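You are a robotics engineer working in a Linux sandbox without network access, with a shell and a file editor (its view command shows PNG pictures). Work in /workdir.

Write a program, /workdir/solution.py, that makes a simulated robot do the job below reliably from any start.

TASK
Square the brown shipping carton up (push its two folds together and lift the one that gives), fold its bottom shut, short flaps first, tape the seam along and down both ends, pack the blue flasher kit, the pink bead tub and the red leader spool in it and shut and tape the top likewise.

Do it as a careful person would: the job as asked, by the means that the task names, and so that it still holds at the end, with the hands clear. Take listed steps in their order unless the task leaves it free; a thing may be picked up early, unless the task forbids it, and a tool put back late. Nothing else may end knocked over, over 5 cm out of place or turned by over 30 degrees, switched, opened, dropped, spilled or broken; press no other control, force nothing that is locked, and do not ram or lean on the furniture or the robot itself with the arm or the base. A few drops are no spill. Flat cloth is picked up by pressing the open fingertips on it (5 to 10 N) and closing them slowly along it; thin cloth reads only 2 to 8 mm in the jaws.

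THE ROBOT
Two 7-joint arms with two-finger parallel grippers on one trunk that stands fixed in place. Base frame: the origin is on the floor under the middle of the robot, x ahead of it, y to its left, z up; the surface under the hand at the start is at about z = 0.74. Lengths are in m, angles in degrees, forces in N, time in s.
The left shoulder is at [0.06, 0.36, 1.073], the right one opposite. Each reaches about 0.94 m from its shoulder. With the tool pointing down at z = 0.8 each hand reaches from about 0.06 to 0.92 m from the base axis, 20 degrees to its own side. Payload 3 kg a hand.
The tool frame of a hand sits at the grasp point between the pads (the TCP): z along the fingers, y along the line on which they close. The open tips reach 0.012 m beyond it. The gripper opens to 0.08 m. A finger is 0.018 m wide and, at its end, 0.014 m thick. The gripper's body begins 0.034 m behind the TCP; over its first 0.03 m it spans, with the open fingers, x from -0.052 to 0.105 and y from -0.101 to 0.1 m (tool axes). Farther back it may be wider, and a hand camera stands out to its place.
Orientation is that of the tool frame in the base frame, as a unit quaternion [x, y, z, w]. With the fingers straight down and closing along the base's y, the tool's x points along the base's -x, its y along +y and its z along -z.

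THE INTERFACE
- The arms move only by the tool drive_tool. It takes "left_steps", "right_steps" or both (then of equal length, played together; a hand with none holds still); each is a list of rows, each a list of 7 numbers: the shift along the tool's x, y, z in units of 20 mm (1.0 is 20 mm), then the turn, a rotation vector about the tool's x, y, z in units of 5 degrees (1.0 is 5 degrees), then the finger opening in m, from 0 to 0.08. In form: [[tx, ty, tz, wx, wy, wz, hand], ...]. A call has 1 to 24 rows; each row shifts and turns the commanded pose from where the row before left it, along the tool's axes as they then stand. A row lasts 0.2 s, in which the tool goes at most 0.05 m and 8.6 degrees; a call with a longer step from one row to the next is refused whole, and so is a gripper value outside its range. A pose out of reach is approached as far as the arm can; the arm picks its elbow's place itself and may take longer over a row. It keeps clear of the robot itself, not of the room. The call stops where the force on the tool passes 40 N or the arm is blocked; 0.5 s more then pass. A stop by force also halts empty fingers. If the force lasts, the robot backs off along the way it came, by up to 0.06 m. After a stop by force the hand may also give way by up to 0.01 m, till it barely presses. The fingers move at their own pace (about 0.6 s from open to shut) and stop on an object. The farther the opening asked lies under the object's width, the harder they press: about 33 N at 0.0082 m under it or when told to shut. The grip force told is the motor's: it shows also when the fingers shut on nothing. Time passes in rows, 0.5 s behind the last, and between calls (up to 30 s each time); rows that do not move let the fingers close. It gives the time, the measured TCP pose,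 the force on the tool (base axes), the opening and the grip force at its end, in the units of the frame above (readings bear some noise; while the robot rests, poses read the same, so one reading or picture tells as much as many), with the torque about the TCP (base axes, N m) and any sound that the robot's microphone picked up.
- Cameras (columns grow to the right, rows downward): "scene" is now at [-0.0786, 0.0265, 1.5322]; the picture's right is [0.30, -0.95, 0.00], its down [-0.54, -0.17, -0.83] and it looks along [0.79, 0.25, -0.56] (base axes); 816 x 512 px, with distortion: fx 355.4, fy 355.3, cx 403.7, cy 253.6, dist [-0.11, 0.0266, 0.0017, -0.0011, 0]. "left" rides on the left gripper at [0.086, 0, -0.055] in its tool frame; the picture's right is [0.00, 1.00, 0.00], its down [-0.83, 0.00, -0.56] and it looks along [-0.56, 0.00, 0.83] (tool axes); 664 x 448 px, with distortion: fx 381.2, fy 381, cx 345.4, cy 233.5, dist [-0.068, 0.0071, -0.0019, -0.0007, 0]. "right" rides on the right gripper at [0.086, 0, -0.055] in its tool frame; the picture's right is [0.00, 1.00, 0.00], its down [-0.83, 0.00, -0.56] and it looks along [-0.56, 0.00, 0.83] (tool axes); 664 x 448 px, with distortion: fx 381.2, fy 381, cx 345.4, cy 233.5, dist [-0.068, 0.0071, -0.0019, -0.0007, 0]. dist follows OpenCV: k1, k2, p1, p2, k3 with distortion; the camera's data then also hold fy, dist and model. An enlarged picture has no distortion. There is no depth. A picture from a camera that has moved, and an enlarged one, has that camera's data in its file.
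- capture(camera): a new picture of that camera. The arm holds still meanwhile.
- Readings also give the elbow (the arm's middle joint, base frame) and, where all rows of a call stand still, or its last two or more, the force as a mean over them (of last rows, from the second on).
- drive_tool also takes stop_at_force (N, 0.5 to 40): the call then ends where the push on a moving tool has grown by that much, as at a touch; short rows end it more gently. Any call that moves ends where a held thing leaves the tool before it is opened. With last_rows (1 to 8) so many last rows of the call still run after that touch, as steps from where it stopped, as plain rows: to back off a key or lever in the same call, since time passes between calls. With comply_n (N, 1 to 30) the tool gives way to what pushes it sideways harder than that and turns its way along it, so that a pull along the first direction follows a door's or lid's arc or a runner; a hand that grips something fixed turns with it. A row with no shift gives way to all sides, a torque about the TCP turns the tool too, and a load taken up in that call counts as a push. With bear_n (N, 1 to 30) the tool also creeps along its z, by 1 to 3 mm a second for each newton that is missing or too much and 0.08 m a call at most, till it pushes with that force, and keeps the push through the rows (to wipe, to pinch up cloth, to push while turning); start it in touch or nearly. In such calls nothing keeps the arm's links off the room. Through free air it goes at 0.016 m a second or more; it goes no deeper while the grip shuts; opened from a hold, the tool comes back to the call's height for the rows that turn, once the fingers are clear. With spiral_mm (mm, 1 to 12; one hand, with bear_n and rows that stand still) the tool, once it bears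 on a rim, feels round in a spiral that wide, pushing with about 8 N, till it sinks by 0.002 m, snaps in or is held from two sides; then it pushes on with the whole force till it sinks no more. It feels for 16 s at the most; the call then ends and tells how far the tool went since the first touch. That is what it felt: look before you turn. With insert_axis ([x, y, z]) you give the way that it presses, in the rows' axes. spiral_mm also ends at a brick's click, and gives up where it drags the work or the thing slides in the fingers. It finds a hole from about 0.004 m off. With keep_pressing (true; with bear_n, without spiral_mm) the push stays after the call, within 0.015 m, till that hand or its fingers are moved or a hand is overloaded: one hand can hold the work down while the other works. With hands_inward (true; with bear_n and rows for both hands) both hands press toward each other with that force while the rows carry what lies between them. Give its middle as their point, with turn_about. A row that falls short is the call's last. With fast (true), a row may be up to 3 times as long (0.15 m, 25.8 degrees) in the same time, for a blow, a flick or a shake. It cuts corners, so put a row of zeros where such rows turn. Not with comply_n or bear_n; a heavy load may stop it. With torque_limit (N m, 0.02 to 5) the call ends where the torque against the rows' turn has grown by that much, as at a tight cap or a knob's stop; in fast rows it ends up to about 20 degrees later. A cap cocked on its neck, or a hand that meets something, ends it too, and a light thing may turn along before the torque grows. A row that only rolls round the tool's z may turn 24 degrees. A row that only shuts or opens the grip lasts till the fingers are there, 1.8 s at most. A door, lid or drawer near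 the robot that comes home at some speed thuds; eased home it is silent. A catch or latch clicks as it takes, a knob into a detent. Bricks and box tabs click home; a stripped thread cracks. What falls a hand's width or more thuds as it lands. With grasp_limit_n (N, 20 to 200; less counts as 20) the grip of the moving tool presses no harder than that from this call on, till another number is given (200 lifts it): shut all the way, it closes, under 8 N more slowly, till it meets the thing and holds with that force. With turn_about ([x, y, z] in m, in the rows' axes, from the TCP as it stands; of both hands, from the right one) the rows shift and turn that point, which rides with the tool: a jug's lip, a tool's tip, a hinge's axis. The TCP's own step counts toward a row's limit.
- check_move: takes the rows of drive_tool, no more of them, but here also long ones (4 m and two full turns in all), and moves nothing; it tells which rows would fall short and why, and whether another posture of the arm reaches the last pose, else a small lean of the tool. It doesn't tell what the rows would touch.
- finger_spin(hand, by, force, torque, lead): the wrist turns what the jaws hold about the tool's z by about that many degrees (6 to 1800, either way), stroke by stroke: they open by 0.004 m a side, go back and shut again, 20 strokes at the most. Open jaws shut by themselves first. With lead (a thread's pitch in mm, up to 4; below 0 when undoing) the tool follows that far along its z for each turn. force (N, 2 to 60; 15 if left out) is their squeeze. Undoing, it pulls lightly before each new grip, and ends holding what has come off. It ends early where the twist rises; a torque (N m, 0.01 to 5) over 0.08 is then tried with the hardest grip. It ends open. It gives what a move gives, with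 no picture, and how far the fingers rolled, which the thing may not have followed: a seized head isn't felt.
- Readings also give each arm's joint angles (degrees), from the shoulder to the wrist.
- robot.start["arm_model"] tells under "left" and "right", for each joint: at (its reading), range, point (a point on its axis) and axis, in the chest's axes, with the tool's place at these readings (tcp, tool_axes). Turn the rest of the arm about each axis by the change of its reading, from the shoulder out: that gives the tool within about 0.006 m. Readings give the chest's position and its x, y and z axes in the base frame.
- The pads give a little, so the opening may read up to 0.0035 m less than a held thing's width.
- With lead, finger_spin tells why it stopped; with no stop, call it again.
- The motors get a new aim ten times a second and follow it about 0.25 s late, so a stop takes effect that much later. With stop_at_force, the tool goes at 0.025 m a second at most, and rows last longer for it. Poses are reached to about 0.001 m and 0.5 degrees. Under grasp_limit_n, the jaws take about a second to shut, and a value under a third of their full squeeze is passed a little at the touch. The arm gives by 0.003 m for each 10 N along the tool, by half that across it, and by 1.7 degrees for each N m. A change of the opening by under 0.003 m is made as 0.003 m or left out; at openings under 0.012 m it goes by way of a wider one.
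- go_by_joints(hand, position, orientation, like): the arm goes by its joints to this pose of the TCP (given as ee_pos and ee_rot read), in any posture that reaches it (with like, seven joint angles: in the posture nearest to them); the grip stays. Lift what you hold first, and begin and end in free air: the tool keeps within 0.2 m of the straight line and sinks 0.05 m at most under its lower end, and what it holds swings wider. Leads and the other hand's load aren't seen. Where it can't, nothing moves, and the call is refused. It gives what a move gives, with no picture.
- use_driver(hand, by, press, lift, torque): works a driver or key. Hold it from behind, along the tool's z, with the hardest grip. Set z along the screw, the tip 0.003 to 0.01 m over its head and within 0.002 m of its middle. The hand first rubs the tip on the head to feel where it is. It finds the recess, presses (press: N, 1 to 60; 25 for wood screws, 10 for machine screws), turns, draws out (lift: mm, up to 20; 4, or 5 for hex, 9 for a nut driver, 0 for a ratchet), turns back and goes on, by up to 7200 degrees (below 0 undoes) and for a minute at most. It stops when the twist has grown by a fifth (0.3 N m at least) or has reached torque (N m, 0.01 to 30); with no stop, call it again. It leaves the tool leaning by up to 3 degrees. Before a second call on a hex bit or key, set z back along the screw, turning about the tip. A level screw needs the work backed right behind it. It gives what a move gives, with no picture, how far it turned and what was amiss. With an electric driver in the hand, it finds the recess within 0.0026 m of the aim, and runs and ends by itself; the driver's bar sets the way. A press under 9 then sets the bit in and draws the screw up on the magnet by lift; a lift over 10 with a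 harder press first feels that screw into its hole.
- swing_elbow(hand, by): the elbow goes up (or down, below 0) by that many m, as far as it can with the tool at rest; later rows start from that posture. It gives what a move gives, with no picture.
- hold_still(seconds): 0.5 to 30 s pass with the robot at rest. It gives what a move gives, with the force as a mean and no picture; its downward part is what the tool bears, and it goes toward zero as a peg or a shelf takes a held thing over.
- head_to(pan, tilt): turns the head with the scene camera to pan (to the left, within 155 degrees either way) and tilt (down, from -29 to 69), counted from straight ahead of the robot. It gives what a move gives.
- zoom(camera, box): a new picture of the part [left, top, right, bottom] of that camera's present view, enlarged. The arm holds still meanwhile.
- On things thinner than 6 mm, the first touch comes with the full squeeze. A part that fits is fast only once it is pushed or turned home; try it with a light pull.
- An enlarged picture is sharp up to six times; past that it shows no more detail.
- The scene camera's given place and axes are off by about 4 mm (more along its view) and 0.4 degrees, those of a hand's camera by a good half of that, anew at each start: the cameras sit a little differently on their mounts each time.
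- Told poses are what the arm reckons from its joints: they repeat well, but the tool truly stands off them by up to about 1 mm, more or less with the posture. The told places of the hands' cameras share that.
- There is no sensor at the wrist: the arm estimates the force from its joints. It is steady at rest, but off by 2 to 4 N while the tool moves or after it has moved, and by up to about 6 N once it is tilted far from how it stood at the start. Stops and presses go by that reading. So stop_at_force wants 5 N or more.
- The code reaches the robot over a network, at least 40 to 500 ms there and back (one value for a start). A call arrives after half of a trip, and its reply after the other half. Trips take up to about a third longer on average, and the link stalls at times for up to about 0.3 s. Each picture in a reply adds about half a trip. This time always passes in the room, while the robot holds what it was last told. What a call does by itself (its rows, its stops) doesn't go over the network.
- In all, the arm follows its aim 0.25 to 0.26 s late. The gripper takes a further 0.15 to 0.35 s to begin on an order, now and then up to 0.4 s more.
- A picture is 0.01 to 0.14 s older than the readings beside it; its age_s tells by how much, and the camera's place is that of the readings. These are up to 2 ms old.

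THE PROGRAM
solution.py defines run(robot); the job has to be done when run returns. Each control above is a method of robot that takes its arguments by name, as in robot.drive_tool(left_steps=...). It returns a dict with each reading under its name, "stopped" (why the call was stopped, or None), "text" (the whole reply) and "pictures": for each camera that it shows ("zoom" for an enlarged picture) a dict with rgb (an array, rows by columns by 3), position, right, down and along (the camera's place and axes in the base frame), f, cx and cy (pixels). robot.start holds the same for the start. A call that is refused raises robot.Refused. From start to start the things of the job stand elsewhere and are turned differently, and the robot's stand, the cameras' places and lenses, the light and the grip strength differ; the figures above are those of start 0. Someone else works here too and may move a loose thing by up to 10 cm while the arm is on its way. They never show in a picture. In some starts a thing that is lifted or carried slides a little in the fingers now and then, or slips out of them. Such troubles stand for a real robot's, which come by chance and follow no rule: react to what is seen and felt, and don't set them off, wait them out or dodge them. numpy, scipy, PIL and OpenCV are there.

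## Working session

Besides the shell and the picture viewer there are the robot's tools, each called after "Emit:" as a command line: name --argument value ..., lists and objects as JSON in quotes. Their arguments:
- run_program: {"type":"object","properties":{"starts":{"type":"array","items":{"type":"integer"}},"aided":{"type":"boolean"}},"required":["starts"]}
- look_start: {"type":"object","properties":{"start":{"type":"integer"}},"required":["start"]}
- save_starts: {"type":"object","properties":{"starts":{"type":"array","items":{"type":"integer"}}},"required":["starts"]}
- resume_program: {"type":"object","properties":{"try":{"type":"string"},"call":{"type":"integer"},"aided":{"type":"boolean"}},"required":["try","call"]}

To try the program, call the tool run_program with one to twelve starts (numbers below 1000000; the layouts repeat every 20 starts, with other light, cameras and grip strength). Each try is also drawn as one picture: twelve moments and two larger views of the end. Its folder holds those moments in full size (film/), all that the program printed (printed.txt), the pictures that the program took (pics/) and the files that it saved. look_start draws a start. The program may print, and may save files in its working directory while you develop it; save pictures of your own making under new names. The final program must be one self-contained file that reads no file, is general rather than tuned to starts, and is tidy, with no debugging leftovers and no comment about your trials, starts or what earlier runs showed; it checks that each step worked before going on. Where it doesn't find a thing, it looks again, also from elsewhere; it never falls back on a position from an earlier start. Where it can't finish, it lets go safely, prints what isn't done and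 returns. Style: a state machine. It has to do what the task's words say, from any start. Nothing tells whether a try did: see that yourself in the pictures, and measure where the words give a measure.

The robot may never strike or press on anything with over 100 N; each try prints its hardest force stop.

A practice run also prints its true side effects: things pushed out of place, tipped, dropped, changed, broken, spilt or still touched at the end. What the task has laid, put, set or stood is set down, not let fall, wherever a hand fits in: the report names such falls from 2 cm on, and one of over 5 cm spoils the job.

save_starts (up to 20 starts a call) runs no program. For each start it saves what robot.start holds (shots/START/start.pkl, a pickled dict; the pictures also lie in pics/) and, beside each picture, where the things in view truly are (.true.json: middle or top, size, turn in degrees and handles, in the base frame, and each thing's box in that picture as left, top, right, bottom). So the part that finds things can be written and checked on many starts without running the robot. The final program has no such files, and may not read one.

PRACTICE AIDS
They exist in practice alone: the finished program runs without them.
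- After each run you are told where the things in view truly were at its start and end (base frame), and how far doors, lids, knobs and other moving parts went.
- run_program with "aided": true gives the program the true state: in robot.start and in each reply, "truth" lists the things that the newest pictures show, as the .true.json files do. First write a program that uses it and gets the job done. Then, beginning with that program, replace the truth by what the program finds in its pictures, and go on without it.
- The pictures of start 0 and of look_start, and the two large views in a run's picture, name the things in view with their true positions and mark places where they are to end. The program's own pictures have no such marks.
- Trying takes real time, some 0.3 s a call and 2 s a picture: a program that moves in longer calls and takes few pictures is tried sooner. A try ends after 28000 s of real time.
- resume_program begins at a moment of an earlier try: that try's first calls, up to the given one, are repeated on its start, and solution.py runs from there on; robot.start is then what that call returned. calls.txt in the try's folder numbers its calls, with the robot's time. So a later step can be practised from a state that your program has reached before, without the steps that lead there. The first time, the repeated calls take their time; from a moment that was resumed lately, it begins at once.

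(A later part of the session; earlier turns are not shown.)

Emit:
run_program --starts '[15,9,11,12,14,16]' --aided true

```text
start 15: the program ran to its end; ended at 1017 s after 434 calls; force stops 0; side effects: none; picture: runs/076_start15/film.png
truly, at the start (base frame, m): blue flasher kit middle [0.646, 0.173, 0.755], turned -111.0 degrees; brown shipping carton inside top [0.479, -0.038, 0.818], turned -93.0 degrees; pink bead tub middle [0.552, 0.199, 0.757], turned -81.0 degrees; red leader spool middle [0.389, 0.128, 0.756], turned -87.0 degrees; brown shipping carton back wall middle [0.516, -0.19, 0.751], turned to 178.0 degrees (shut 90.0, open 0.0); brown shipping carton back bottom flap middle [0.427, -0.186, 0.751], turned to 0.0 degrees (shut 90.0, open 0.0); brown shipping carton back top flap middle [0.605, -0.194, 0.751], turned to 0.0 degrees (shut 90.0, open 0.0); brown shipping carton front bottom flap middle [0.435, -0.036, 0.742], turned to 0.0 degrees (shut 90.0, open 0.0); brown shipping carton left wall middle [0.525, -0.005, 0.748], turned to 2.0 degrees (shut 90.0, open 0.0); brown shipping carton front top flap middle [0.612, -0.044, 0.742], turned to 0.0 degrees (shut 90.0, open 0.0); brown shipping carton left bottom flap middle [0.44, -0.001, 0.748], turned to 0.0 degrees (shut 90.0, open 0.0); brown shipping carton left top flap middle [0.61, -0.009, 0.748], turned to 0.0 degrees (shut 90.0, open 0.0); red tape gun middle [0.488, -0.431, 0.769], turned 6.0 degrees; mug middle [0.92, 0.4, 0.787], turned 130.0 degrees
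truly, at the end (base frame, m): brown shipping carton middle [0.525, -0.164, 0.792], turned -90.0 degrees; red tape gun middle [0.487, -0.437, 0.769], turned 6.0 degrees; brown shipping carton right top flap middle [0.448, -0.238, 0.839], turned to 90.0 degrees (shut 90.0, open 0.0); brown shipping carton right wall middle [0.448, -0.276, 0.792], turned to 89.9 degrees (shut 90.0, open 0.0); brown shipping carton back top flap middle [0.409, -0.165, 0.843], turned to 90.3 degrees (shut 90.0, open 0.0); brown shipping carton left top flap middle [0.448, -0.091, 0.839], turned to 90.0 degrees (shut 90.0, open 0.0); brown shipping carton front top flap middle [0.487, -0.164, 0.843], turned to 90.2 degrees (shut 90.0, open 0.0); brown shipping carton right bottom flap middle [0.448, -0.238, 0.745], turned to 89.7 degrees (shut 90.0, open 0.0); brown shipping carton left wall middle [0.447, -0.053, 0.792], turned to 89.9 degrees (shut 90.0, open 0.0); brown shipping carton back wall middle [0.371, -0.165, 0.792], turned to 90.1 degrees (shut 90.0, open 0.0)
truly, parts that move: brown shipping carton back wall turns from 90 (shut) to 0 (open) degrees: 178 at the start, 45 to 178 on the way, 90.1 at the end; brown shipping carton back bottom flap turns from 90 (shut) to 0 (open) degrees: 0 at the start, 0 to 90.3 on the way, 90 at the end; brown shipping carton back top flap turns from 90 (shut) to 0 (open) degrees: 0 at the start, -88.3 to 90.3 on the way, 90.3 at the end; brown shipping carton front bottom flap turns from 90 (shut) to 0 (open) degrees: 0 at the start, 0 to 90.3 on the way, 90 at the end; brown shipping carton left wall turns from 90 (shut) to 0 (open) degrees: 2 at the start, 2 to 135 on the way, 89.9 at the end; brown shipping carton front top flap turns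 from 90 (shut) to 0 (open) degrees: 0 at the start, -88.7 to 90.3 on the way, 90.2 at the end; brown shipping carton left bottom flap turns from 90 (shut) to 0 (open) degrees: 0 at the start, 0 to 110.7 on the way, 89.7 at the end; brown shipping carton left top flap turns from 90 (shut) to 0 (open) degrees: 0 at the start, 0 to 109.8 on the way, 90 at the end
The carton is packed and taped.

start 9: the program ran to its end; ended at 817 s after 357 calls; force stops 0; side effects: shirt basket was pushed out of place; picture: runs/076_start9/film.png
truly, at the start (base frame, m): brown shipping carton middle [0.438, -0.003, 0.742], turned -94.0 degrees; blue flasher kit middle [0.59, 0.212, 0.755], turned -160.0 degrees; brown shipping carton inside top [0.393, 0.0, 0.818], turned -94.0 degrees; pink bead tub middle [0.455, 0.214, 0.757], turned -91.0 degrees; red leader spool middle [0.362, 0.245, 0.756], turned -86.0 degrees; brown shipping carton back top flap middle [0.517, -0.158, 0.751], turned to 0.0 degrees (shut 90.0, open 0.0); brown shipping carton back wall middle [0.429, -0.152, 0.751], turned to 178.0 degrees (shut 90.0, open 0.0); red tape gun middle [0.48, -0.342, 0.769], turned 13.0 degrees; carton leaflet middle [0.814, -0.107, 0.873], turned -105.0 degrees; brown shipping carton front top flap middle [0.527, -0.008, 0.742], turned to 0.0 degrees (shut 90.0, open 0.0); brown shipping carton left top flap middle [0.525, 0.027, 0.748], turned to 0.0 degrees (shut 90.0, open 0.0); brown shipping carton back bottom flap middle [0.34, -0.147, 0.751], turned to 0.0 degrees (shut 90.0, open 0.0); brown shipping carton left wall middle [0.44, 0.033, 0.748], turned to 2.0 degrees (shut 90.0, open 0.0); brown shipping carton front bottom flap middle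 [0.349, 0.003, 0.742], turned to 0.0 degrees (shut 90.0, open 0.0); brown shipping carton left bottom flap middle [0.355, 0.038, 0.748], turned to 0.0 degrees (shut 90.0, open 0.0)
truly, at the end (base frame, m): brown shipping carton middle [0.374, -0.114, 0.866], turned -90.0 degrees; blue flasher kit middle [0.59, 0.212, 0.755], turned -160.0 degrees; brown shipping carton inside top [0.451, -0.114, 0.911], turned -90.0 degrees; pink bead tub middle [0.455, 0.214, 0.757], turned -91.0 degrees; red leader spool middle [0.362, 0.245, 0.756], turned -86.0 degrees; brown shipping carton right bottom flap middle [0.451, -0.187, 0.913], turned to 89.9 degrees (shut 90.0, open 0.0); brown shipping carton right wall middle [0.452, -0.226, 0.866], turned to 90.0 degrees (shut 90.0, open 0.0); brown shipping carton front bottom flap middle [0.413, -0.114, 0.917], turned to 90.3 degrees (shut 90.0, open 0.0); brown shipping carton back bottom flap middle [0.49, -0.113, 0.917], turned to 90.2 degrees (shut 90.0, open 0.0); red tape gun middle [0.48, -0.342, 0.769], turned 13.0 degrees; brown shipping carton right top flap middle [0.452, -0.226, 0.782], turned to 0.0 degrees (shut 90.0, open 0.0); brown shipping carton back wall middle [0.528, -0.113, 0.866], turned to 90.0 degrees (shut 90.0, open 0.0); brown shipping carton left bottom flap middle [0.451, -0.04, 0.913], turned to 89.9 degrees (shut 90.0, open 0.0); brown shipping carton left wall middle [0.451, -0.002, 0.866], turned to 90.0 degrees (shut 90.0, open 0.0); brown shipping carton front top flap middle [0.375, -0.114, 0.778], turned to 1.2 degrees (shut 90.0, open 0.0); brown shipping carton back top flap middle [0.527, -0.113, 0.778], turned to 1.3 degrees (shut 90.0, open 0.0)
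truly, parts that move: brown shipping carton back top flap turns from 90 (shut) to 0 (open) degrees: 0 at the start, 0 to 3.1 on the way, 1.3 at the end; brown shipping carton back wall turns from 90 (shut) to 0 (open) degrees: 178 at the start, 45 to 178 on the way, 90 at the end; brown shipping carton front top flap turns from 90 (shut) to 0 (open) degrees: 0 at the start, -0.7 to 1.8 on the way, 1.2 at the end; brown shipping carton left top flap turns from 90 (shut) to 0 (open) degrees: 0 at the start, 0 to 0 on the way, -0 at the end; brown shipping carton back bottom flap turns from 90 (shut) to 0 (open) degrees: 0 at the start, 0 to 90.3 on the way, 90.2 at the end; brown shipping carton left wall turns from 90 (shut) to 0 (open) degrees: 2 at the start, 2 to 135 on the way, 90 at the end; brown shipping carton front bottom flap turns from 90 (shut) to 0 (open) degrees: 0 at the start, 0 to 90.3 on the way, 90.3 at the end; brown shipping carton left bottom flap turns from 90 (shut) to 0 (open) degrees: 0 at the start, 0 to 111.3 on the way, 89.9 at the end
check_tape: the tape on the bottom has a gap
check_tape: the tape on the bottom has a gap
Giving up: the tape does not stick all along
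Not done: tape the bottom; pack the blue flasher kit; pack the pink bead tub; pack the red leader spool; fold the top shut; tape the top

start 11: the program ran to its end; ended at 603 s after 309 calls; force stops 0; side effects: shirt basket was pushed out of place; picture: runs/076_start11/film.png
truly, at the start (base frame, m): brown shipping carton middle [0.469, 0.034, 0.742], turned -97.0 degrees; blue flasher kit middle [0.59, 0.238, 0.755], turned -15.0 degrees; brown shipping carton inside top [0.425, 0.039, 0.818], turned -97.0 degrees; pink bead tub middle [0.484, 0.228, 0.757], turned -90.0 degrees; red leader spool middle [0.348, 0.222, 0.756], turned -109.0 degrees; brown shipping carton back wall middle [0.451, -0.115, 0.751], turned to 178.0 degrees (shut 90.0, open 0.0); brown shipping carton back top flap middle [0.539, -0.126, 0.751], turned to 0.0 degrees (shut 90.0, open 0.0); brown shipping carton back bottom flap middle [0.362, -0.104, 0.751], turned to 0.0 degrees (shut 90.0, open 0.0); brown shipping carton front top flap middle [0.558, 0.022, 0.742], turned to 0.0 degrees (shut 90.0, open 0.0); brown shipping carton left wall middle [0.474, 0.068, 0.748], turned to 2.0 degrees (shut 90.0, open 0.0); brown shipping carton left top flap middle [0.558, 0.058, 0.748], turned to 0.0 degrees (shut 90.0, open 0.0); brown shipping carton front bottom flap middle [0.381, 0.045, 0.742], turned to 0.0 degrees (shut 90.0, open 0.0); brown shipping carton left bottom flap middle [0.39, 0.079, 0.748], turned to 0.0 degrees (shut 90.0, open 0.0); carton leaflet middle [0.787, -0.136, 0.873], turned -79.0 degrees; red tape gun middle [0.467, -0.339, 0.769], turned 3.0 degrees
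truly, at the end (base frame, m): brown shipping carton middle [0.38, -0.115, 0.866], turned -128.0 degrees; blue flasher kit middle [0.59, 0.238, 0.755], turned -15.0 degrees; brown shipping carton inside top [0.44, -0.162, 0.911], turned -128.0 degrees; pink bead tub middle [0.484, 0.228, 0.757], turned -90.0 degrees; red leader spool middle [0.348, 0.222, 0.756], turned -109.0 degrees; brown shipping carton left bottom flap middle [0.486, -0.104, 0.913], turned to 90.0 degrees (shut 90.0, open 0.0); brown shipping carton front bottom flap middle [0.41, -0.138, 0.917], turned to 90.3 degrees (shut 90.0, open 0.0); brown shipping carton left wall middle [0.51, -0.074, 0.866], turned to 90.1 degrees (shut 90.0, open 0.0); brown shipping carton back bottom flap middle [0.471, -0.186, 0.917], turned to 90.2 degrees (shut 90.0, open 0.0); brown shipping carton right bottom flap middle [0.395, -0.22, 0.913], turned to 90.0 degrees (shut 90.0, open 0.0); brown shipping carton back wall middle [0.501, -0.209, 0.866], turned to 89.9 degrees (shut 90.0, open 0.0); brown shipping carton left top flap middle [0.51, -0.074, 0.782], turned to 0.0 degrees (shut 90.0, open 0.0); red tape gun middle [0.452, -0.426, 0.767], turned -143.0 degrees; brown shipping carton right wall middle [0.371, -0.25, 0.866], turned to 90.1 degrees (shut 90.0, open 0.0); brown shipping carton front top flap middle [0.381, -0.115, 0.778], turned to 0.8 degrees (shut 90.0, open 0.0)
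truly, parts that move: brown shipping carton back wall turns from 90 (shut) to 0 (open) degrees: 178 at the start, 45 to 178 on the way, 89.9 at the end; brown shipping carton back top flap turns from 90 (shut) to 0 (open) degrees: 0 at the start, 0 to 2.8 on the way, 0.8 at the end; brown shipping carton back bottom flap turns from 90 (shut) to 0 (open) degrees: 0 at the start, 0 to 90.3 on the way, 90.2 at the end; brown shipping carton front top flap turns from 90 (shut) to 0 (open) degrees: 0 at the start, -0.6 to 1.7 on the way, 0.8 at the end; brown shipping carton left wall turns from 90 (shut) to 0 (open) degrees: 2 at the start, 2 to 135 on the way, 90.1 at the end; brown shipping carton left top flap turns from 90 (shut) to 0 (open) degrees: 0 at the start, 0 to 0 on the way, 0 at the end; brown shipping carton front bottom flap turns from 90 (shut) to 0 (open) degrees: 0 at the start, 0 to 90.3 on the way, 90.3 at the end; brown shipping carton left bottom flap turns from 90 (shut) to 0 (open) degrees: 0 at the start, 0 to 108.4 on the way, 90 at the end
tape: stopped in row 3 (right hand): the held thing left the tool; the commanded pose is now the measured one
check_tape: the tape on the bottom has a gap
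lay_gun_aside: stopped in row 6 (right hand): the held thing left the tool; the commanded pose is now the measured one
lay_gun_aside: the thing is no longer where it was
Giving up: the tape gun is nowhere to be seen
Giving up: the tape gun is nowhere to be seen
Not done: tape the bottom; pack the blue flasher kit; pack the pink bead tub; pack the red leader spool; fold the top shut; tape the top; put the tape gun back

start 12: the program ran to its end; ended at 983 s after 470 calls; force stops 1, the hardest at 40 N; side effects: none; picture: runs/076_start12/film.png
truly, at the start (base frame, m): brown shipping carton middle [0.491, -0.054, 0.742], turned -77.0 degrees; blue flasher kit middle [0.632, 0.138, 0.755], turned -178.0 degrees; brown shipping carton inside top [0.448, -0.065, 0.818], turned -77.0 degrees; pink bead tub middle [0.503, 0.194, 0.757], turned -90.0 degrees; red leader spool middle [0.404, 0.161, 0.756], turned -105.0 degrees; carton leaflet middle [0.827, -0.12, 0.873], turned -91.0 degrees; brown shipping carton back top flap middle [0.612, -0.18, 0.751], turned to 0.0 degrees (shut 90.0, open 0.0); brown shipping carton back wall middle [0.526, -0.2, 0.751], turned to 178.0 degrees (shut 90.0, open 0.0); brown shipping carton front top flap middle [0.578, -0.034, 0.742], turned to 0.0 degrees (shut 90.0, open 0.0); brown shipping carton left top flap middle [0.566, -0.001, 0.748], turned to 0.0 degrees (shut 90.0, open 0.0); brown shipping carton left wall middle [0.483, -0.02, 0.748], turned to 2.0 degrees (shut 90.0, open 0.0); brown shipping carton back bottom flap middle [0.44, -0.221, 0.751], turned to 0.0 degrees (shut 90.0, open 0.0); red tape gun middle [0.546, -0.404, 0.769], turned 7.0 degrees; brown shipping carton left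 bottom flap middle [0.401, -0.04, 0.748], turned to 0.0 degrees (shut 90.0, open 0.0); brown shipping carton front bottom flap middle [0.405, -0.075, 0.742], turned to 0.0 degrees (shut 90.0, open 0.0)
truly, at the end (base frame, m): brown shipping carton middle [0.526, -0.135, 0.792], turned -90.0 degrees; red tape gun middle [0.544, -0.404, 0.769], turned 7.0 degrees; brown shipping carton right top flap middle [0.449, -0.208, 0.839], turned to 90.0 degrees (shut 90.0, open 0.0); brown shipping carton right wall middle [0.449, -0.246, 0.792], turned to 90.0 degrees (shut 90.0, open 0.0); brown shipping carton left top flap middle [0.45, -0.061, 0.839], turned to 89.9 degrees (shut 90.0, open 0.0); brown shipping carton front top flap middle [0.488, -0.135, 0.843], turned to 90.2 degrees (shut 90.0, open 0.0); brown shipping carton back top flap middle [0.411, -0.134, 0.843], turned to 90.3 degrees (shut 90.0, open 0.0); brown shipping carton left wall middle [0.45, -0.022, 0.792], turned to 90.0 degrees (shut 90.0, open 0.0); brown shipping carton back wall middle [0.373, -0.134, 0.792], turned to 90.1 degrees (shut 90.0, open 0.0); orange club t-shirt middle [0.739, -0.636, 0.779], its own corners (two of the hem, then the upper outer ends) [[0.643, -0.651, 0.746], [0.732, -0.669, 0.746], [0.812, -0.699, 0.745], [0.703, -0.554, 0.745]], the middle of its top edge [0.838, -0.599, 0.755], 21% lying open
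truly, parts that move: brown shipping carton back top flap turns from 90 (shut) to 0 (open) degrees: 0 at the start, -88.9 to 90.3 on the way, 90.3 at the end; brown shipping carton back wall turns from 90 (shut) to 0 (open) degrees: 178 at the start, 45 to 178 on the way, 90.1 at the end; brown shipping carton front top flap turns from 90 (shut) to 0 (open) degrees: 0 at the start, -89.6 to 90.3 on the way, 90.2 at the end; brown shipping carton left top flap turns from 90 (shut) to 0 (open) degrees: 0 at the start, 0 to 106.5 on the way, 89.9 at the end; brown shipping carton left wall turns from 90 (shut) to 0 (open) degrees: 2 at the start, 2 to 135 on the way, 90 at the end; brown shipping carton back bottom flap turns from 90 (shut) to 0 (open) degrees: 0 at the start, 0 to 90.3 on the way, 90 at the end; brown shipping carton left bottom flap turns from 90 (shut) to 0 (open) degrees: 0 at the start, 0 to 109.6 on the way, 89.7 at the end; brown shipping carton front bottom flap turns from 90 (shut) to 0 (open) degrees: 0 at the start, -0.1 to 90.3 on the way, 90 at the end
draw_out: stopped in row 6 (left hand): the force on the tool passed its limit at 40 N (the readings are from after the stop); the commanded pose is now the measured one
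The carton is packed and taped.

start 14: the program ran to its end; ended at 900 s after 435 calls; force stops 0; side effects: none; picture: runs/076_start14/film.png
truly, at the start (base frame, m): brown shipping carton middle [0.457, -0.049, 0.742], turned -97.0 degrees; blue flasher kit middle [0.652, 0.145, 0.755], turned -49.0 degrees; brown shipping carton inside top [0.413, -0.044, 0.818], turned -97.0 degrees; pink bead tub middle [0.501, 0.139, 0.757], turned -93.0 degrees; red leader spool middle [0.399, 0.188, 0.756], turned -104.0 degrees; brown shipping carton back top flap middle [0.528, -0.209, 0.751], turned to 0.0 degrees (shut 90.0, open 0.0); brown shipping carton back wall middle [0.439, -0.198, 0.751], turned to 178.0 degrees (shut 90.0, open 0.0); brown shipping carton back bottom flap middle [0.351, -0.188, 0.751], turned to 0.0 degrees (shut 90.0, open 0.0); brown shipping carton front top flap middle [0.545, -0.06, 0.742], turned to 0.0 degrees (shut 90.0, open 0.0); brown shipping carton left top flap middle [0.546, -0.024, 0.748], turned to 0.0 degrees (shut 90.0, open 0.0); brown shipping carton left wall middle [0.461, -0.014, 0.748], turned to 2.0 degrees (shut 90.0, open 0.0); brown shipping carton front bottom flap middle [0.369, -0.039, 0.742], turned to 0.0 degrees (shut 90.0, open 0.0); red tape gun middle [0.517, -0.425, 0.769], turned 16.0 degrees; brown shipping carton left bottom flap middle [0.377, -0.004, 0.748], turned to 0.0 degrees (shut 90.0, open 0.0); carton leaflet middle [0.821, -0.164, 0.873], turned -90.0 degrees
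truly, at the end (base frame, m): brown shipping carton middle [0.527, -0.156, 0.792], turned -90.0 degrees; red tape gun middle [0.517, -0.427, 0.769], turned 16.0 degrees; brown shipping carton right top flap middle [0.45, -0.229, 0.839], turned to 90.0 degrees (shut 90.0, open 0.0); brown shipping carton right wall middle [0.45, -0.267, 0.792], turned to 90.0 degrees (shut 90.0, open 0.0); brown shipping carton left top flap middle [0.451, -0.082, 0.839], turned to 90.0 degrees (shut 90.0, open 0.0); brown shipping carton front top flap middle [0.489, -0.156, 0.843], turned to 90.3 degrees (shut 90.0, open 0.0); brown shipping carton back top flap middle [0.412, -0.155, 0.843], turned to 90.3 degrees (shut 90.0, open 0.0); brown shipping carton left wall middle [0.451, -0.044, 0.792], turned to 90.0 degrees (shut 90.0, open 0.0); brown shipping carton back wall middle [0.374, -0.155, 0.792], turned to 90.0 degrees (shut 90.0, open 0.0); orange club t-shirt middle [0.739, -0.636, 0.779], its own corners (two of the hem, then the upper outer ends) [[0.643, -0.651, 0.746], [0.732, -0.669, 0.746], [0.812, -0.699, 0.745], [0.703, -0.554, 0.745]], the middle of its top edge [0.838, -0.599, 0.755], 21% lying open; brown shipping carton back bottom flap middle [0.412, -0.155, 0.742], turned to 90.0 degrees (shut 90.0, open 0.0)
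truly, parts that move: brown shipping carton back top flap turns from 90 (shut) to 0 (open) degrees: 0 at the start, -88.5 to 90.3 on the way, 90.3 at the end; brown shipping carton back wall turns from 90 (shut) to 0 (open) degrees: 178 at the start, 45 to 178 on the way, 90 at the end; brown shipping carton back bottom flap turns from 90 (shut) to 0 (open) degrees: 0 at the start, 0 to 90.3 on the way, 90 at the end; brown shipping carton front top flap turns from 90 (shut) to 0 (open) degrees: 0 at the start, -89.4 to 90.3 on the way, 90.3 at the end; brown shipping carton left top flap turns from 90 (shut) to 0 (open) degrees: 0 at the start, 0 to 104.3 on the way, 90 at the end; brown shipping carton left wall turns from 90 (shut) to 0 (open) degrees: 2 at the start, 2 to 135 on the way, 90 at the end; brown shipping carton front bottom flap turns from 90 (shut) to 0 (open) degrees: 0 at the start, 0 to 90.3 on the way, 90 at the end; brown shipping carton left bottom flap turns from 90 (shut) to 0 (open) degrees: 0 at the start, 0 to 109.1 on the way, 89.7 at the end
The carton is packed and taped.

start 16: the program ran to its end; ended at 927 s after 442 calls; force stops 0; side effects: none; picture: runs/076_start16/film.png
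truly, at the start (base frame, m): brown shipping carton middle [0.445, 0.055, 0.742], turned -76.0 degrees; blue flasher kit middle [0.642, 0.318, 0.755], turned -54.0 degrees; brown shipping carton inside top [0.402, 0.044, 0.818], turned -76.0 degrees; pink bead tub middle [0.511, 0.255, 0.757], turned -74.0 degrees; red leader spool middle [0.413, 0.232, 0.756], turned -108.0 degrees; brown shipping carton back top flap middle [0.567, -0.07, 0.751], turned to 0.0 degrees (shut 90.0, open 0.0); brown shipping carton back wall middle [0.48, -0.091, 0.751], turned to 178.0 degrees (shut 90.0, open 0.0); brown shipping carton back bottom flap middle [0.394, -0.112, 0.751], turned to 0.0 degrees (shut 90.0, open 0.0); red tape gun middle [0.506, -0.297, 0.769], turned 20.0 degrees; brown shipping carton front top flap middle [0.531, 0.076, 0.742], turned to 0.0 degrees (shut 90.0, open 0.0); brown shipping carton left top flap middle [0.519, 0.109, 0.748], turned to 0.0 degrees (shut 90.0, open 0.0); brown shipping carton left wall middle [0.437, 0.089, 0.748], turned to 2.0 degrees (shut 90.0, open 0.0); brown shipping carton front bottom flap middle [0.359, 0.034, 0.742], turned to 0.0 degrees (shut 90.0, open 0.0); brown shipping carton left bottom flap middle [0.354, 0.069, 0.748], turned to 0.0 degrees (shut 90.0, open 0.0); carton leaflet middle [0.866, 0.013, 0.873], turned -74.0 degrees
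truly, at the end (base frame, m): brown shipping carton middle [0.529, -0.026, 0.792], turned -90.0 degrees; red tape gun middle [0.507, -0.297, 0.769], turned 20.0 degrees; brown shipping carton right top flap middle [0.452, -0.1, 0.839], turned to 90.0 degrees (shut 90.0, open 0.0); brown shipping carton right wall middle [0.452, -0.138, 0.792], turned to 90.0 degrees (shut 90.0, open 0.0); brown shipping carton left top flap middle [0.452, 0.047, 0.839], turned to 90.0 degrees (shut 90.0, open 0.0); brown shipping carton left wall middle [0.451, 0.085, 0.792], turned to 90.0 degrees (shut 90.0, open 0.0); brown shipping carton back top flap middle [0.413, -0.027, 0.843], turned to 90.3 degrees (shut 90.0, open 0.0); brown shipping carton front top flap middle [0.491, -0.026, 0.843], turned to 90.3 degrees (shut 90.0, open 0.0); brown shipping carton back wall middle [0.375, -0.027, 0.792], turned to 90.0 degrees (shut 90.0, open 0.0); brown shipping carton back bottom flap middle [0.413, -0.027, 0.742], turned to 90.0 degrees (shut 90.0, open 0.0)
truly, parts that move: brown shipping carton back top flap turns from 90 (shut) to 0 (open) degrees: 0 at the start, -87.7 to 90.3 on the way, 90.3 at the end; brown shipping carton back wall turns from 90 (shut) to 0 (open) degrees: 178 at the start, 45 to 178 on the way, 90 at the end; brown shipping carton back bottom flap turns from 90 (shut) to 0 (open) degrees: 0 at the start, 0 to 90.3 on the way, 90 at the end; brown shipping carton front top flap turns from 90 (shut) to 0 (open) degrees: 0 at the start, -87.4 to 90.3 on the way, 90.3 at the end; brown shipping carton left top flap turns from 90 (shut) to 0 (open) degrees: 0 at the start, 0 to 108.6 on the way, 90 at the end; brown shipping carton left wall turns from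 90 (shut) to 0 (open) degrees: 2 at the start, 2 to 135 on the way, 90 at the end; brown shipping carton front bottom flap turns from 90 (shut) to 0 (open) degrees: 0 at the start, 0 to 90.3 on the way, 90 at the end; brown shipping carton left bottom flap turns from 90 (shut) to 0 (open) degrees: 0 at the start, 0 to 110.9 on the way, 89.7 at the end
The carton is packed and taped.
```

```bash
cd /workdir && ls && cat lg.sh && cat mk.sh && wc -l src/*.py && ls runs | tail -20
```

```text
dev
lg.sh
mk.sh
pics
runs
shots
solution.py
src
src_gen_backup
start0
#!/bin/bash
# compact log of runs: only states, troubles and oddities
for r in /workdir/runs/$1*; do echo "== ${r##*/}"; awk '
$1=="--"{printf " %s",$2; if($2=="tape"||$2=="pack")printf "@%s",$5; next}
$1=="seen"{f=$(NF-1); if($3=="None")printf "(None)"; else if(f<0.72)printf "(%s %s)",$3,f; next}
$1=="close"{match($0,/\] [0-9.]+/); printf "(c%s)",substr($0,RSTART+2,RLENGTH-2); next}
$1=="stop"&&/lower_item.*as was asked/{next}
$1=="!!"||$1=="stop"{if($1=="stop"&&++ns>6)next; printf "\n   %s",substr($0,1,330); next}
$1=="gaps"||$1=="bench"{printf " %s",$0; next}
/thud|crack|tear|knock/{printf "\n   %s\n",substr($0,1,160)}
END{print ""}' $r/log.txt; done
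#!/bin/bash
# mk.sh final | mk.sh dev ['python lines'] [run_dir call]
cd /workdir; cat src/a_motion.py src/b_vision.py src/c_skills.py src/d_job.py > solution.py
if [ "$1" = dev ]; then cat src/x_dev.py >> solution.py; echo "$2" >> solution.py
  if [ -n "$3" ]; then echo "RESUME = '$(grep "^$4 " runs/$3/states.txt | tail -1 | cut -d' ' -f3)'" >> solution.py; fi
fi
python3 -c "
import ast;ast.parse(open('solution.py').read())"; python3 -m pyflakes solution.py 2>/dev/null | head
  262 src/a_motion.py
  404 src/b_vision.py
  382 src/c_skills.py
  309 src/d_job.py
  107 src/x_dev.py
   10 src/y_exp.py
 1474 total
071_start15
072_start0
073_start0
073_start13
074_start0
074_start13
074_start15
074_start2
075_start0
075_start15
075_start5
075_start6
075_start7
075_start9
076_start11
076_start12
076_start14
076_start15
076_start16
076_start9
```

```bash
cd /workdir && cat src/a_motion.py
```

```text
"""Erect a shipping carton, tape its bottom, pack three things in it and tape its top."""
import copy
import itertools
import math
import re
from collections import Counter
from contextlib import suppress
from dataclasses import dataclass
from functools import partial

import cv2
import numpy as np
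from scipy.spatial.transform import Rotation as Rot

X, Y, Z = np.eye(3)
HANDS = ("left", "right")
SIDE = {"left": 1, "right": -1}
SHOULDER = {"left": np.array([0.06, 0.36, 0.0]), "right": np.array([0.06, -0.36, 0.0])}
DOWN = np.diag([-1.0, 1.0, -1.0])
TABLE = 0.74
CLEAR = TABLE + 0.32  # a hand at this height is over everything on the table

# The carton: half sizes to the middle of the board, and to its outside.
HALF_L, HALF_W, BOARD = 0.1117, 0.0767, 0.0035
INNER_L, INNER_W = 0.11, 0.075
OUT_L, OUT_W = HALF_L + BOARD / 2, HALF_W + BOARD / 2
WALL, FLAP = 0.103, 0.075
HINGE = {"bottom": 0.1775, "top": 0.1048}  # height of the upper long flaps' creases, by the side that is up
SLOT = 0.003                               # a flap is this much narrower than its wall at each end
SHORT_DROP = 0.004                         # the short flaps' creases lie this much lower

# The tape gun, in its own frame (x to the nose, z along the roller).
GUN_HEIGHT = 0.029
GUN_GRIP = np.array([-0.04, -0.0175, 0.0])
GUN_ROLLER = np.array([0.1415, -0.0505, 0.0])
ROLLER_RADIUS = 0.012
TAPE_DOWN = 0.06                           # how far the tape goes down each end


class Trouble(Exception):
    """A step did not go as planned; it can be tried again."""


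class Stuck(Exception):
    """The job cannot be finished."""


# ---------------------------------------------------------------- geometry

def sin(deg):
    return math.sin(math.radians(deg))


def cos(deg):
    return math.cos(math.radians(deg))


def unit(v):
    return np.asarray(v, float) / np.linalg.norm(v)


def rot(axis, deg):
    return Rot.from_rotvec(unit(axis) * deg, degrees=True).as_matrix()


def heading(deg):
    return np.array([cos(deg), sin(deg), 0.0])


def azimuth(v):
    return math.degrees(math.atan2(v[1], v[0]))


def wrap(deg, period=360):
    return (deg + period / 2) % period - period / 2


def spot(x, y):
    return np.array([x, y, TABLE])


def tool(z, x):
    """Tool axes with the fingers along z and the camera as nearly toward x as can be."""
    z = unit(z)
    y = unit(np.cross(z, x))
    return np.column_stack([np.cross(y, z), y, z])


def leaning(toward, deg):
    """Straight down, tipped by deg toward a level direction."""
    return -Z * cos(deg) + toward * sin(deg)


def tip_on(R, point, normal, opening=0.0):
    """TCP at which the fingertips just touch a plane, their middle over the given point of it."""
    reach = 0.009 * abs(R[:, 0] @ normal) + (opening / 2 + 0.014) * abs(R[:, 1] @ normal)
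    return point + normal * reach - 0.012 * R[:, 2]


def lean_and_roll(hand, p, R):
    """A tool pose as lean from the vertical and roll, the roll within the wrist's range."""
    axis = np.cross(-Z, R[:, 2])
    size = np.linalg.norm(axis)
    lean = axis * (math.degrees(math.atan2(size, -R[2, 2])) / size if size > 1e-9 else 0)
    roll = azimuth(Rot.from_rotvec(-lean, degrees=True).as_matrix() @ R @ -X)
    middle = azimuth(p - 0.2 * R[:, 2] - SHOULDER[hand]) - 45 * SIDE[hand]
    return np.array([lean[0], lean[1], middle + wrap(roll - middle)])


def from_lean_and_roll(a):
    return Rot.from_rotvec([a[0], a[1], 0], degrees=True).as_matrix() @ rot(Z, a[2]) @ DOWN


@dataclass
class Place:
    """Where a thing is: a point on the table and a level direction u; w is square to u, away from the robot."""
    at: np.ndarray
    u: np.ndarray

    @property
    def w(self):
        return np.cross(self.u, Z)

    def __call__(self, u=0.0, w=0.0, z=0.0):
        return self.at + u * self.u + w * self.w + z * Z

    def shifted(self, w):
        return Place(self(0, w), self.u)

    def near(self, other, distance, angle):
        return np.linalg.norm(self.at - other.at) < distance and self.u @ other.u > cos(angle)

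    def toward(self, end, share):
        """That share of the way to another place."""
        return Place(self.at + (end.at - self.at) * share, rot(Z, wrap(azimuth(end.u) - azimuth(self.u)) * share) @ self.u)


# ---------------------------------------------------------------- arms

class Arms:
    """Moves the hands through waypoints (position, axes[, opening]) and keeps the latest readings."""

    def __init__(self, robot):
        self.robot = robot
        self.reading = robot.start
        self.sounds = []
        self.opening = dict.fromkeys(HANDS, 0.08)
        self.aim = {h: self.pose(h) for h in HANDS}

    def call(self, name, **arguments):
        try:
            reply = getattr(self.robot, name)(**arguments)
        except self.robot.Refused as refusal:
            raise Trouble(f"{name} was refused: {refusal}") from None
        if "left_ee_pos" in reply:
            self.reading = reply
        for line in reply["text"].split("\n"):
            if line.startswith("heard:"):
                self.sounds += [s.strip() for s in line[6:].split(",")]
        return reply

    def pose(self, hand):
        return np.array(self.reading[hand + "_ee_pos"], float), Rot.from_quat(self.reading[hand + "_ee_rot"]).as_matrix()

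    def force(self, hand):
        return np.array(self.reading[hand + "_force"], float)

    def width(self, hand):
        return float(self.reading[hand + "_gripper_width"])

    def holds(self, hand):
        return self.opening[hand] == 0 and self.width(hand) > 0.012

    def wait(self, seconds):
        self.call("hold_still", seconds=seconds)

    def plan(self, paths, step, turn):
        """The hands' poses row by row; they pass their k-th waypoints together."""
        poses = {h: [(*self.aim[h], self.opening[h])] for h in paths}
        for k in range(max(map(len, paths.values()))):
            legs, count = {}, 1
            for h, path in paths.items():
                p0, R0, opening = poses[h][-1]
                p1, R1, opening = (*path[min(k, len(path) - 1)], opening)[:3]
                a0, a1 = lean_and_roll(h, p0, R0), lean_and_roll(h, p1, R1)
                way = Rot.from_matrix([from_lean_and_roll(a) for a in np.linspace(a0, a1, 9)])
                sweep = 8 * math.degrees((way[:-1].inv() * way[1:]).magnitude().max())
                count = max(count, math.ceil(np.linalg.norm(p1 - p0) / step), math.ceil(sweep / turn))
                legs[h] = np.r_[p0, a0], np.r_[p1, a1], opening
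            for h, (start, end, opening) in legs.items():
                poses[h] += [(v[:3], from_lean_and_roll(v[3:]), opening) for v in np.linspace(start, end, count + 1)[1:]]
        return {h: p[1:] for h, p in poses.items()}

    def rows(self, hand, poses):
        return [np.r_[R.T @ (q - p) / 0.02, Rot.from_matrix(R.T @ S).as_rotvec(degrees=True) / 5, opening].tolist()
                for (p, R, *_), (q, S, opening) in zip([self.aim[hand], *poses], poses)]

    def reaches(self, hand, path):
        rows = self.rows(hand, self.plan({hand: path}, 0.15, 30)[hand])
        return "fall short" not in self.call("check_move", **{hand + "_steps": rows[:24]})["text"]

    def go(self, left=None, right=None, step=0.04, turn=7.0, **options):
        """Drive along the paths. Tells whether a touch that was asked for ended it; any other stop is trouble."""
        paths = {h: p if isinstance(p, list) else [p] for h, p in zip(HANDS, (left, right)) if p is not None}
        poses = self.plan(paths, step, turn)
        while any(poses.values()):
            reply = self.call("drive_tool", **{h + "_steps": self.rows(h, p[:24]) for h, p in poses.items()}, **options)
            short = dict(re.findall(r"(left|right) hand out of reach.*?row (\d+)", reply["text"]))
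            count = min(map(int, short.values()), default=24)
            for h, p in poses.items():
                *self.aim[h], self.opening[h] = p[:count][-1]
                del p[:count]
            if reply["stopped"]:
                self.aim = {h: self.pose(h) for h in HANDS}
                if "as was asked" in reply["stopped"]:
                    return True
                raise Trouble(reply["stopped"])
            wanted = {h: self.aim[h] for h in short}
            self.aim.update({h: self.pose(h) for h in short})
            for h, (p, R) in wanted.items():
                if np.linalg.norm(p - self.aim[h][0]) > 0.008 or Rot.from_matrix(R.T @ self.aim[h][1]).magnitude() > 0.025:
                    raise Trouble(f"the {h} hand does not reach")
        return False

    def move(self, hand, path, **options):
        return self.go(**{hand: path}, **options)

    def both(self, pose, values, **options):
        """Both hands along pose(side, value), side being 1 for the left hand and -1 for the right."""
        return self.go(**{h: [pose(SIDE[h], v) for v in values] for h in HANDS}, **options)

    def shifted(self, hand, by):
        return self.aim[hand][0] + by, self.aim[hand][1]

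    def grip(self, hand, opening, **options):
        self.move(hand, (*self.aim[hand], opening), **options)

    def rise(self, hands=HANDS):
        """Lift the open hands over everything on the table, with the arms neither stretched out nor folded up."""
        def lifted(hand):
            p, R = self.aim[hand]
            wrist = (p - 0.2 * R[:, 2] - SHOULDER[hand]) * [1, 1, 0]
            return p + max(0, CLEAR - p[2]) * Z + np.clip(np.linalg.norm(wrist), 0.33, 0.7) * unit(wrist) - wrist, R, 0.08

        if any(self.aim[h][0][2] < CLEAR - 0.005 or self.opening[h] < 0.08 for h in hands):
            with suppress(Trouble):
                self.go(**{h: lifted(h) for h in hands})

    def go_by_joints(self, hand, p, R, like=None):
        """Go to a pose in free air and arrive with joint angles like those given, or else with the elbow up."""
        if np.allclose(np.c_[p, R], np.column_stack(self.pose(hand)), atol=0.02):
            return
        bearing = -SIDE[hand] * azimuth(p - SHOULDER[hand])
        like = like or [bearing, -15, 0, 125, 0, 70, bearing + SIDE[hand] * lean_and_roll(hand, p, R)[2]]
        reply = self.call("go_by_joints", hand=hand, position=p.tolist(), orientation=Rot.from_matrix(R).as_quat().tolist(),
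                          like=[float(v) for v in like])
        self.aim[hand] = self.pose(hand)
        if reply["stopped"]:
            self.aim = {h: self.pose(h) for h in HANDS}
            raise Trouble(reply["stopped"])
```

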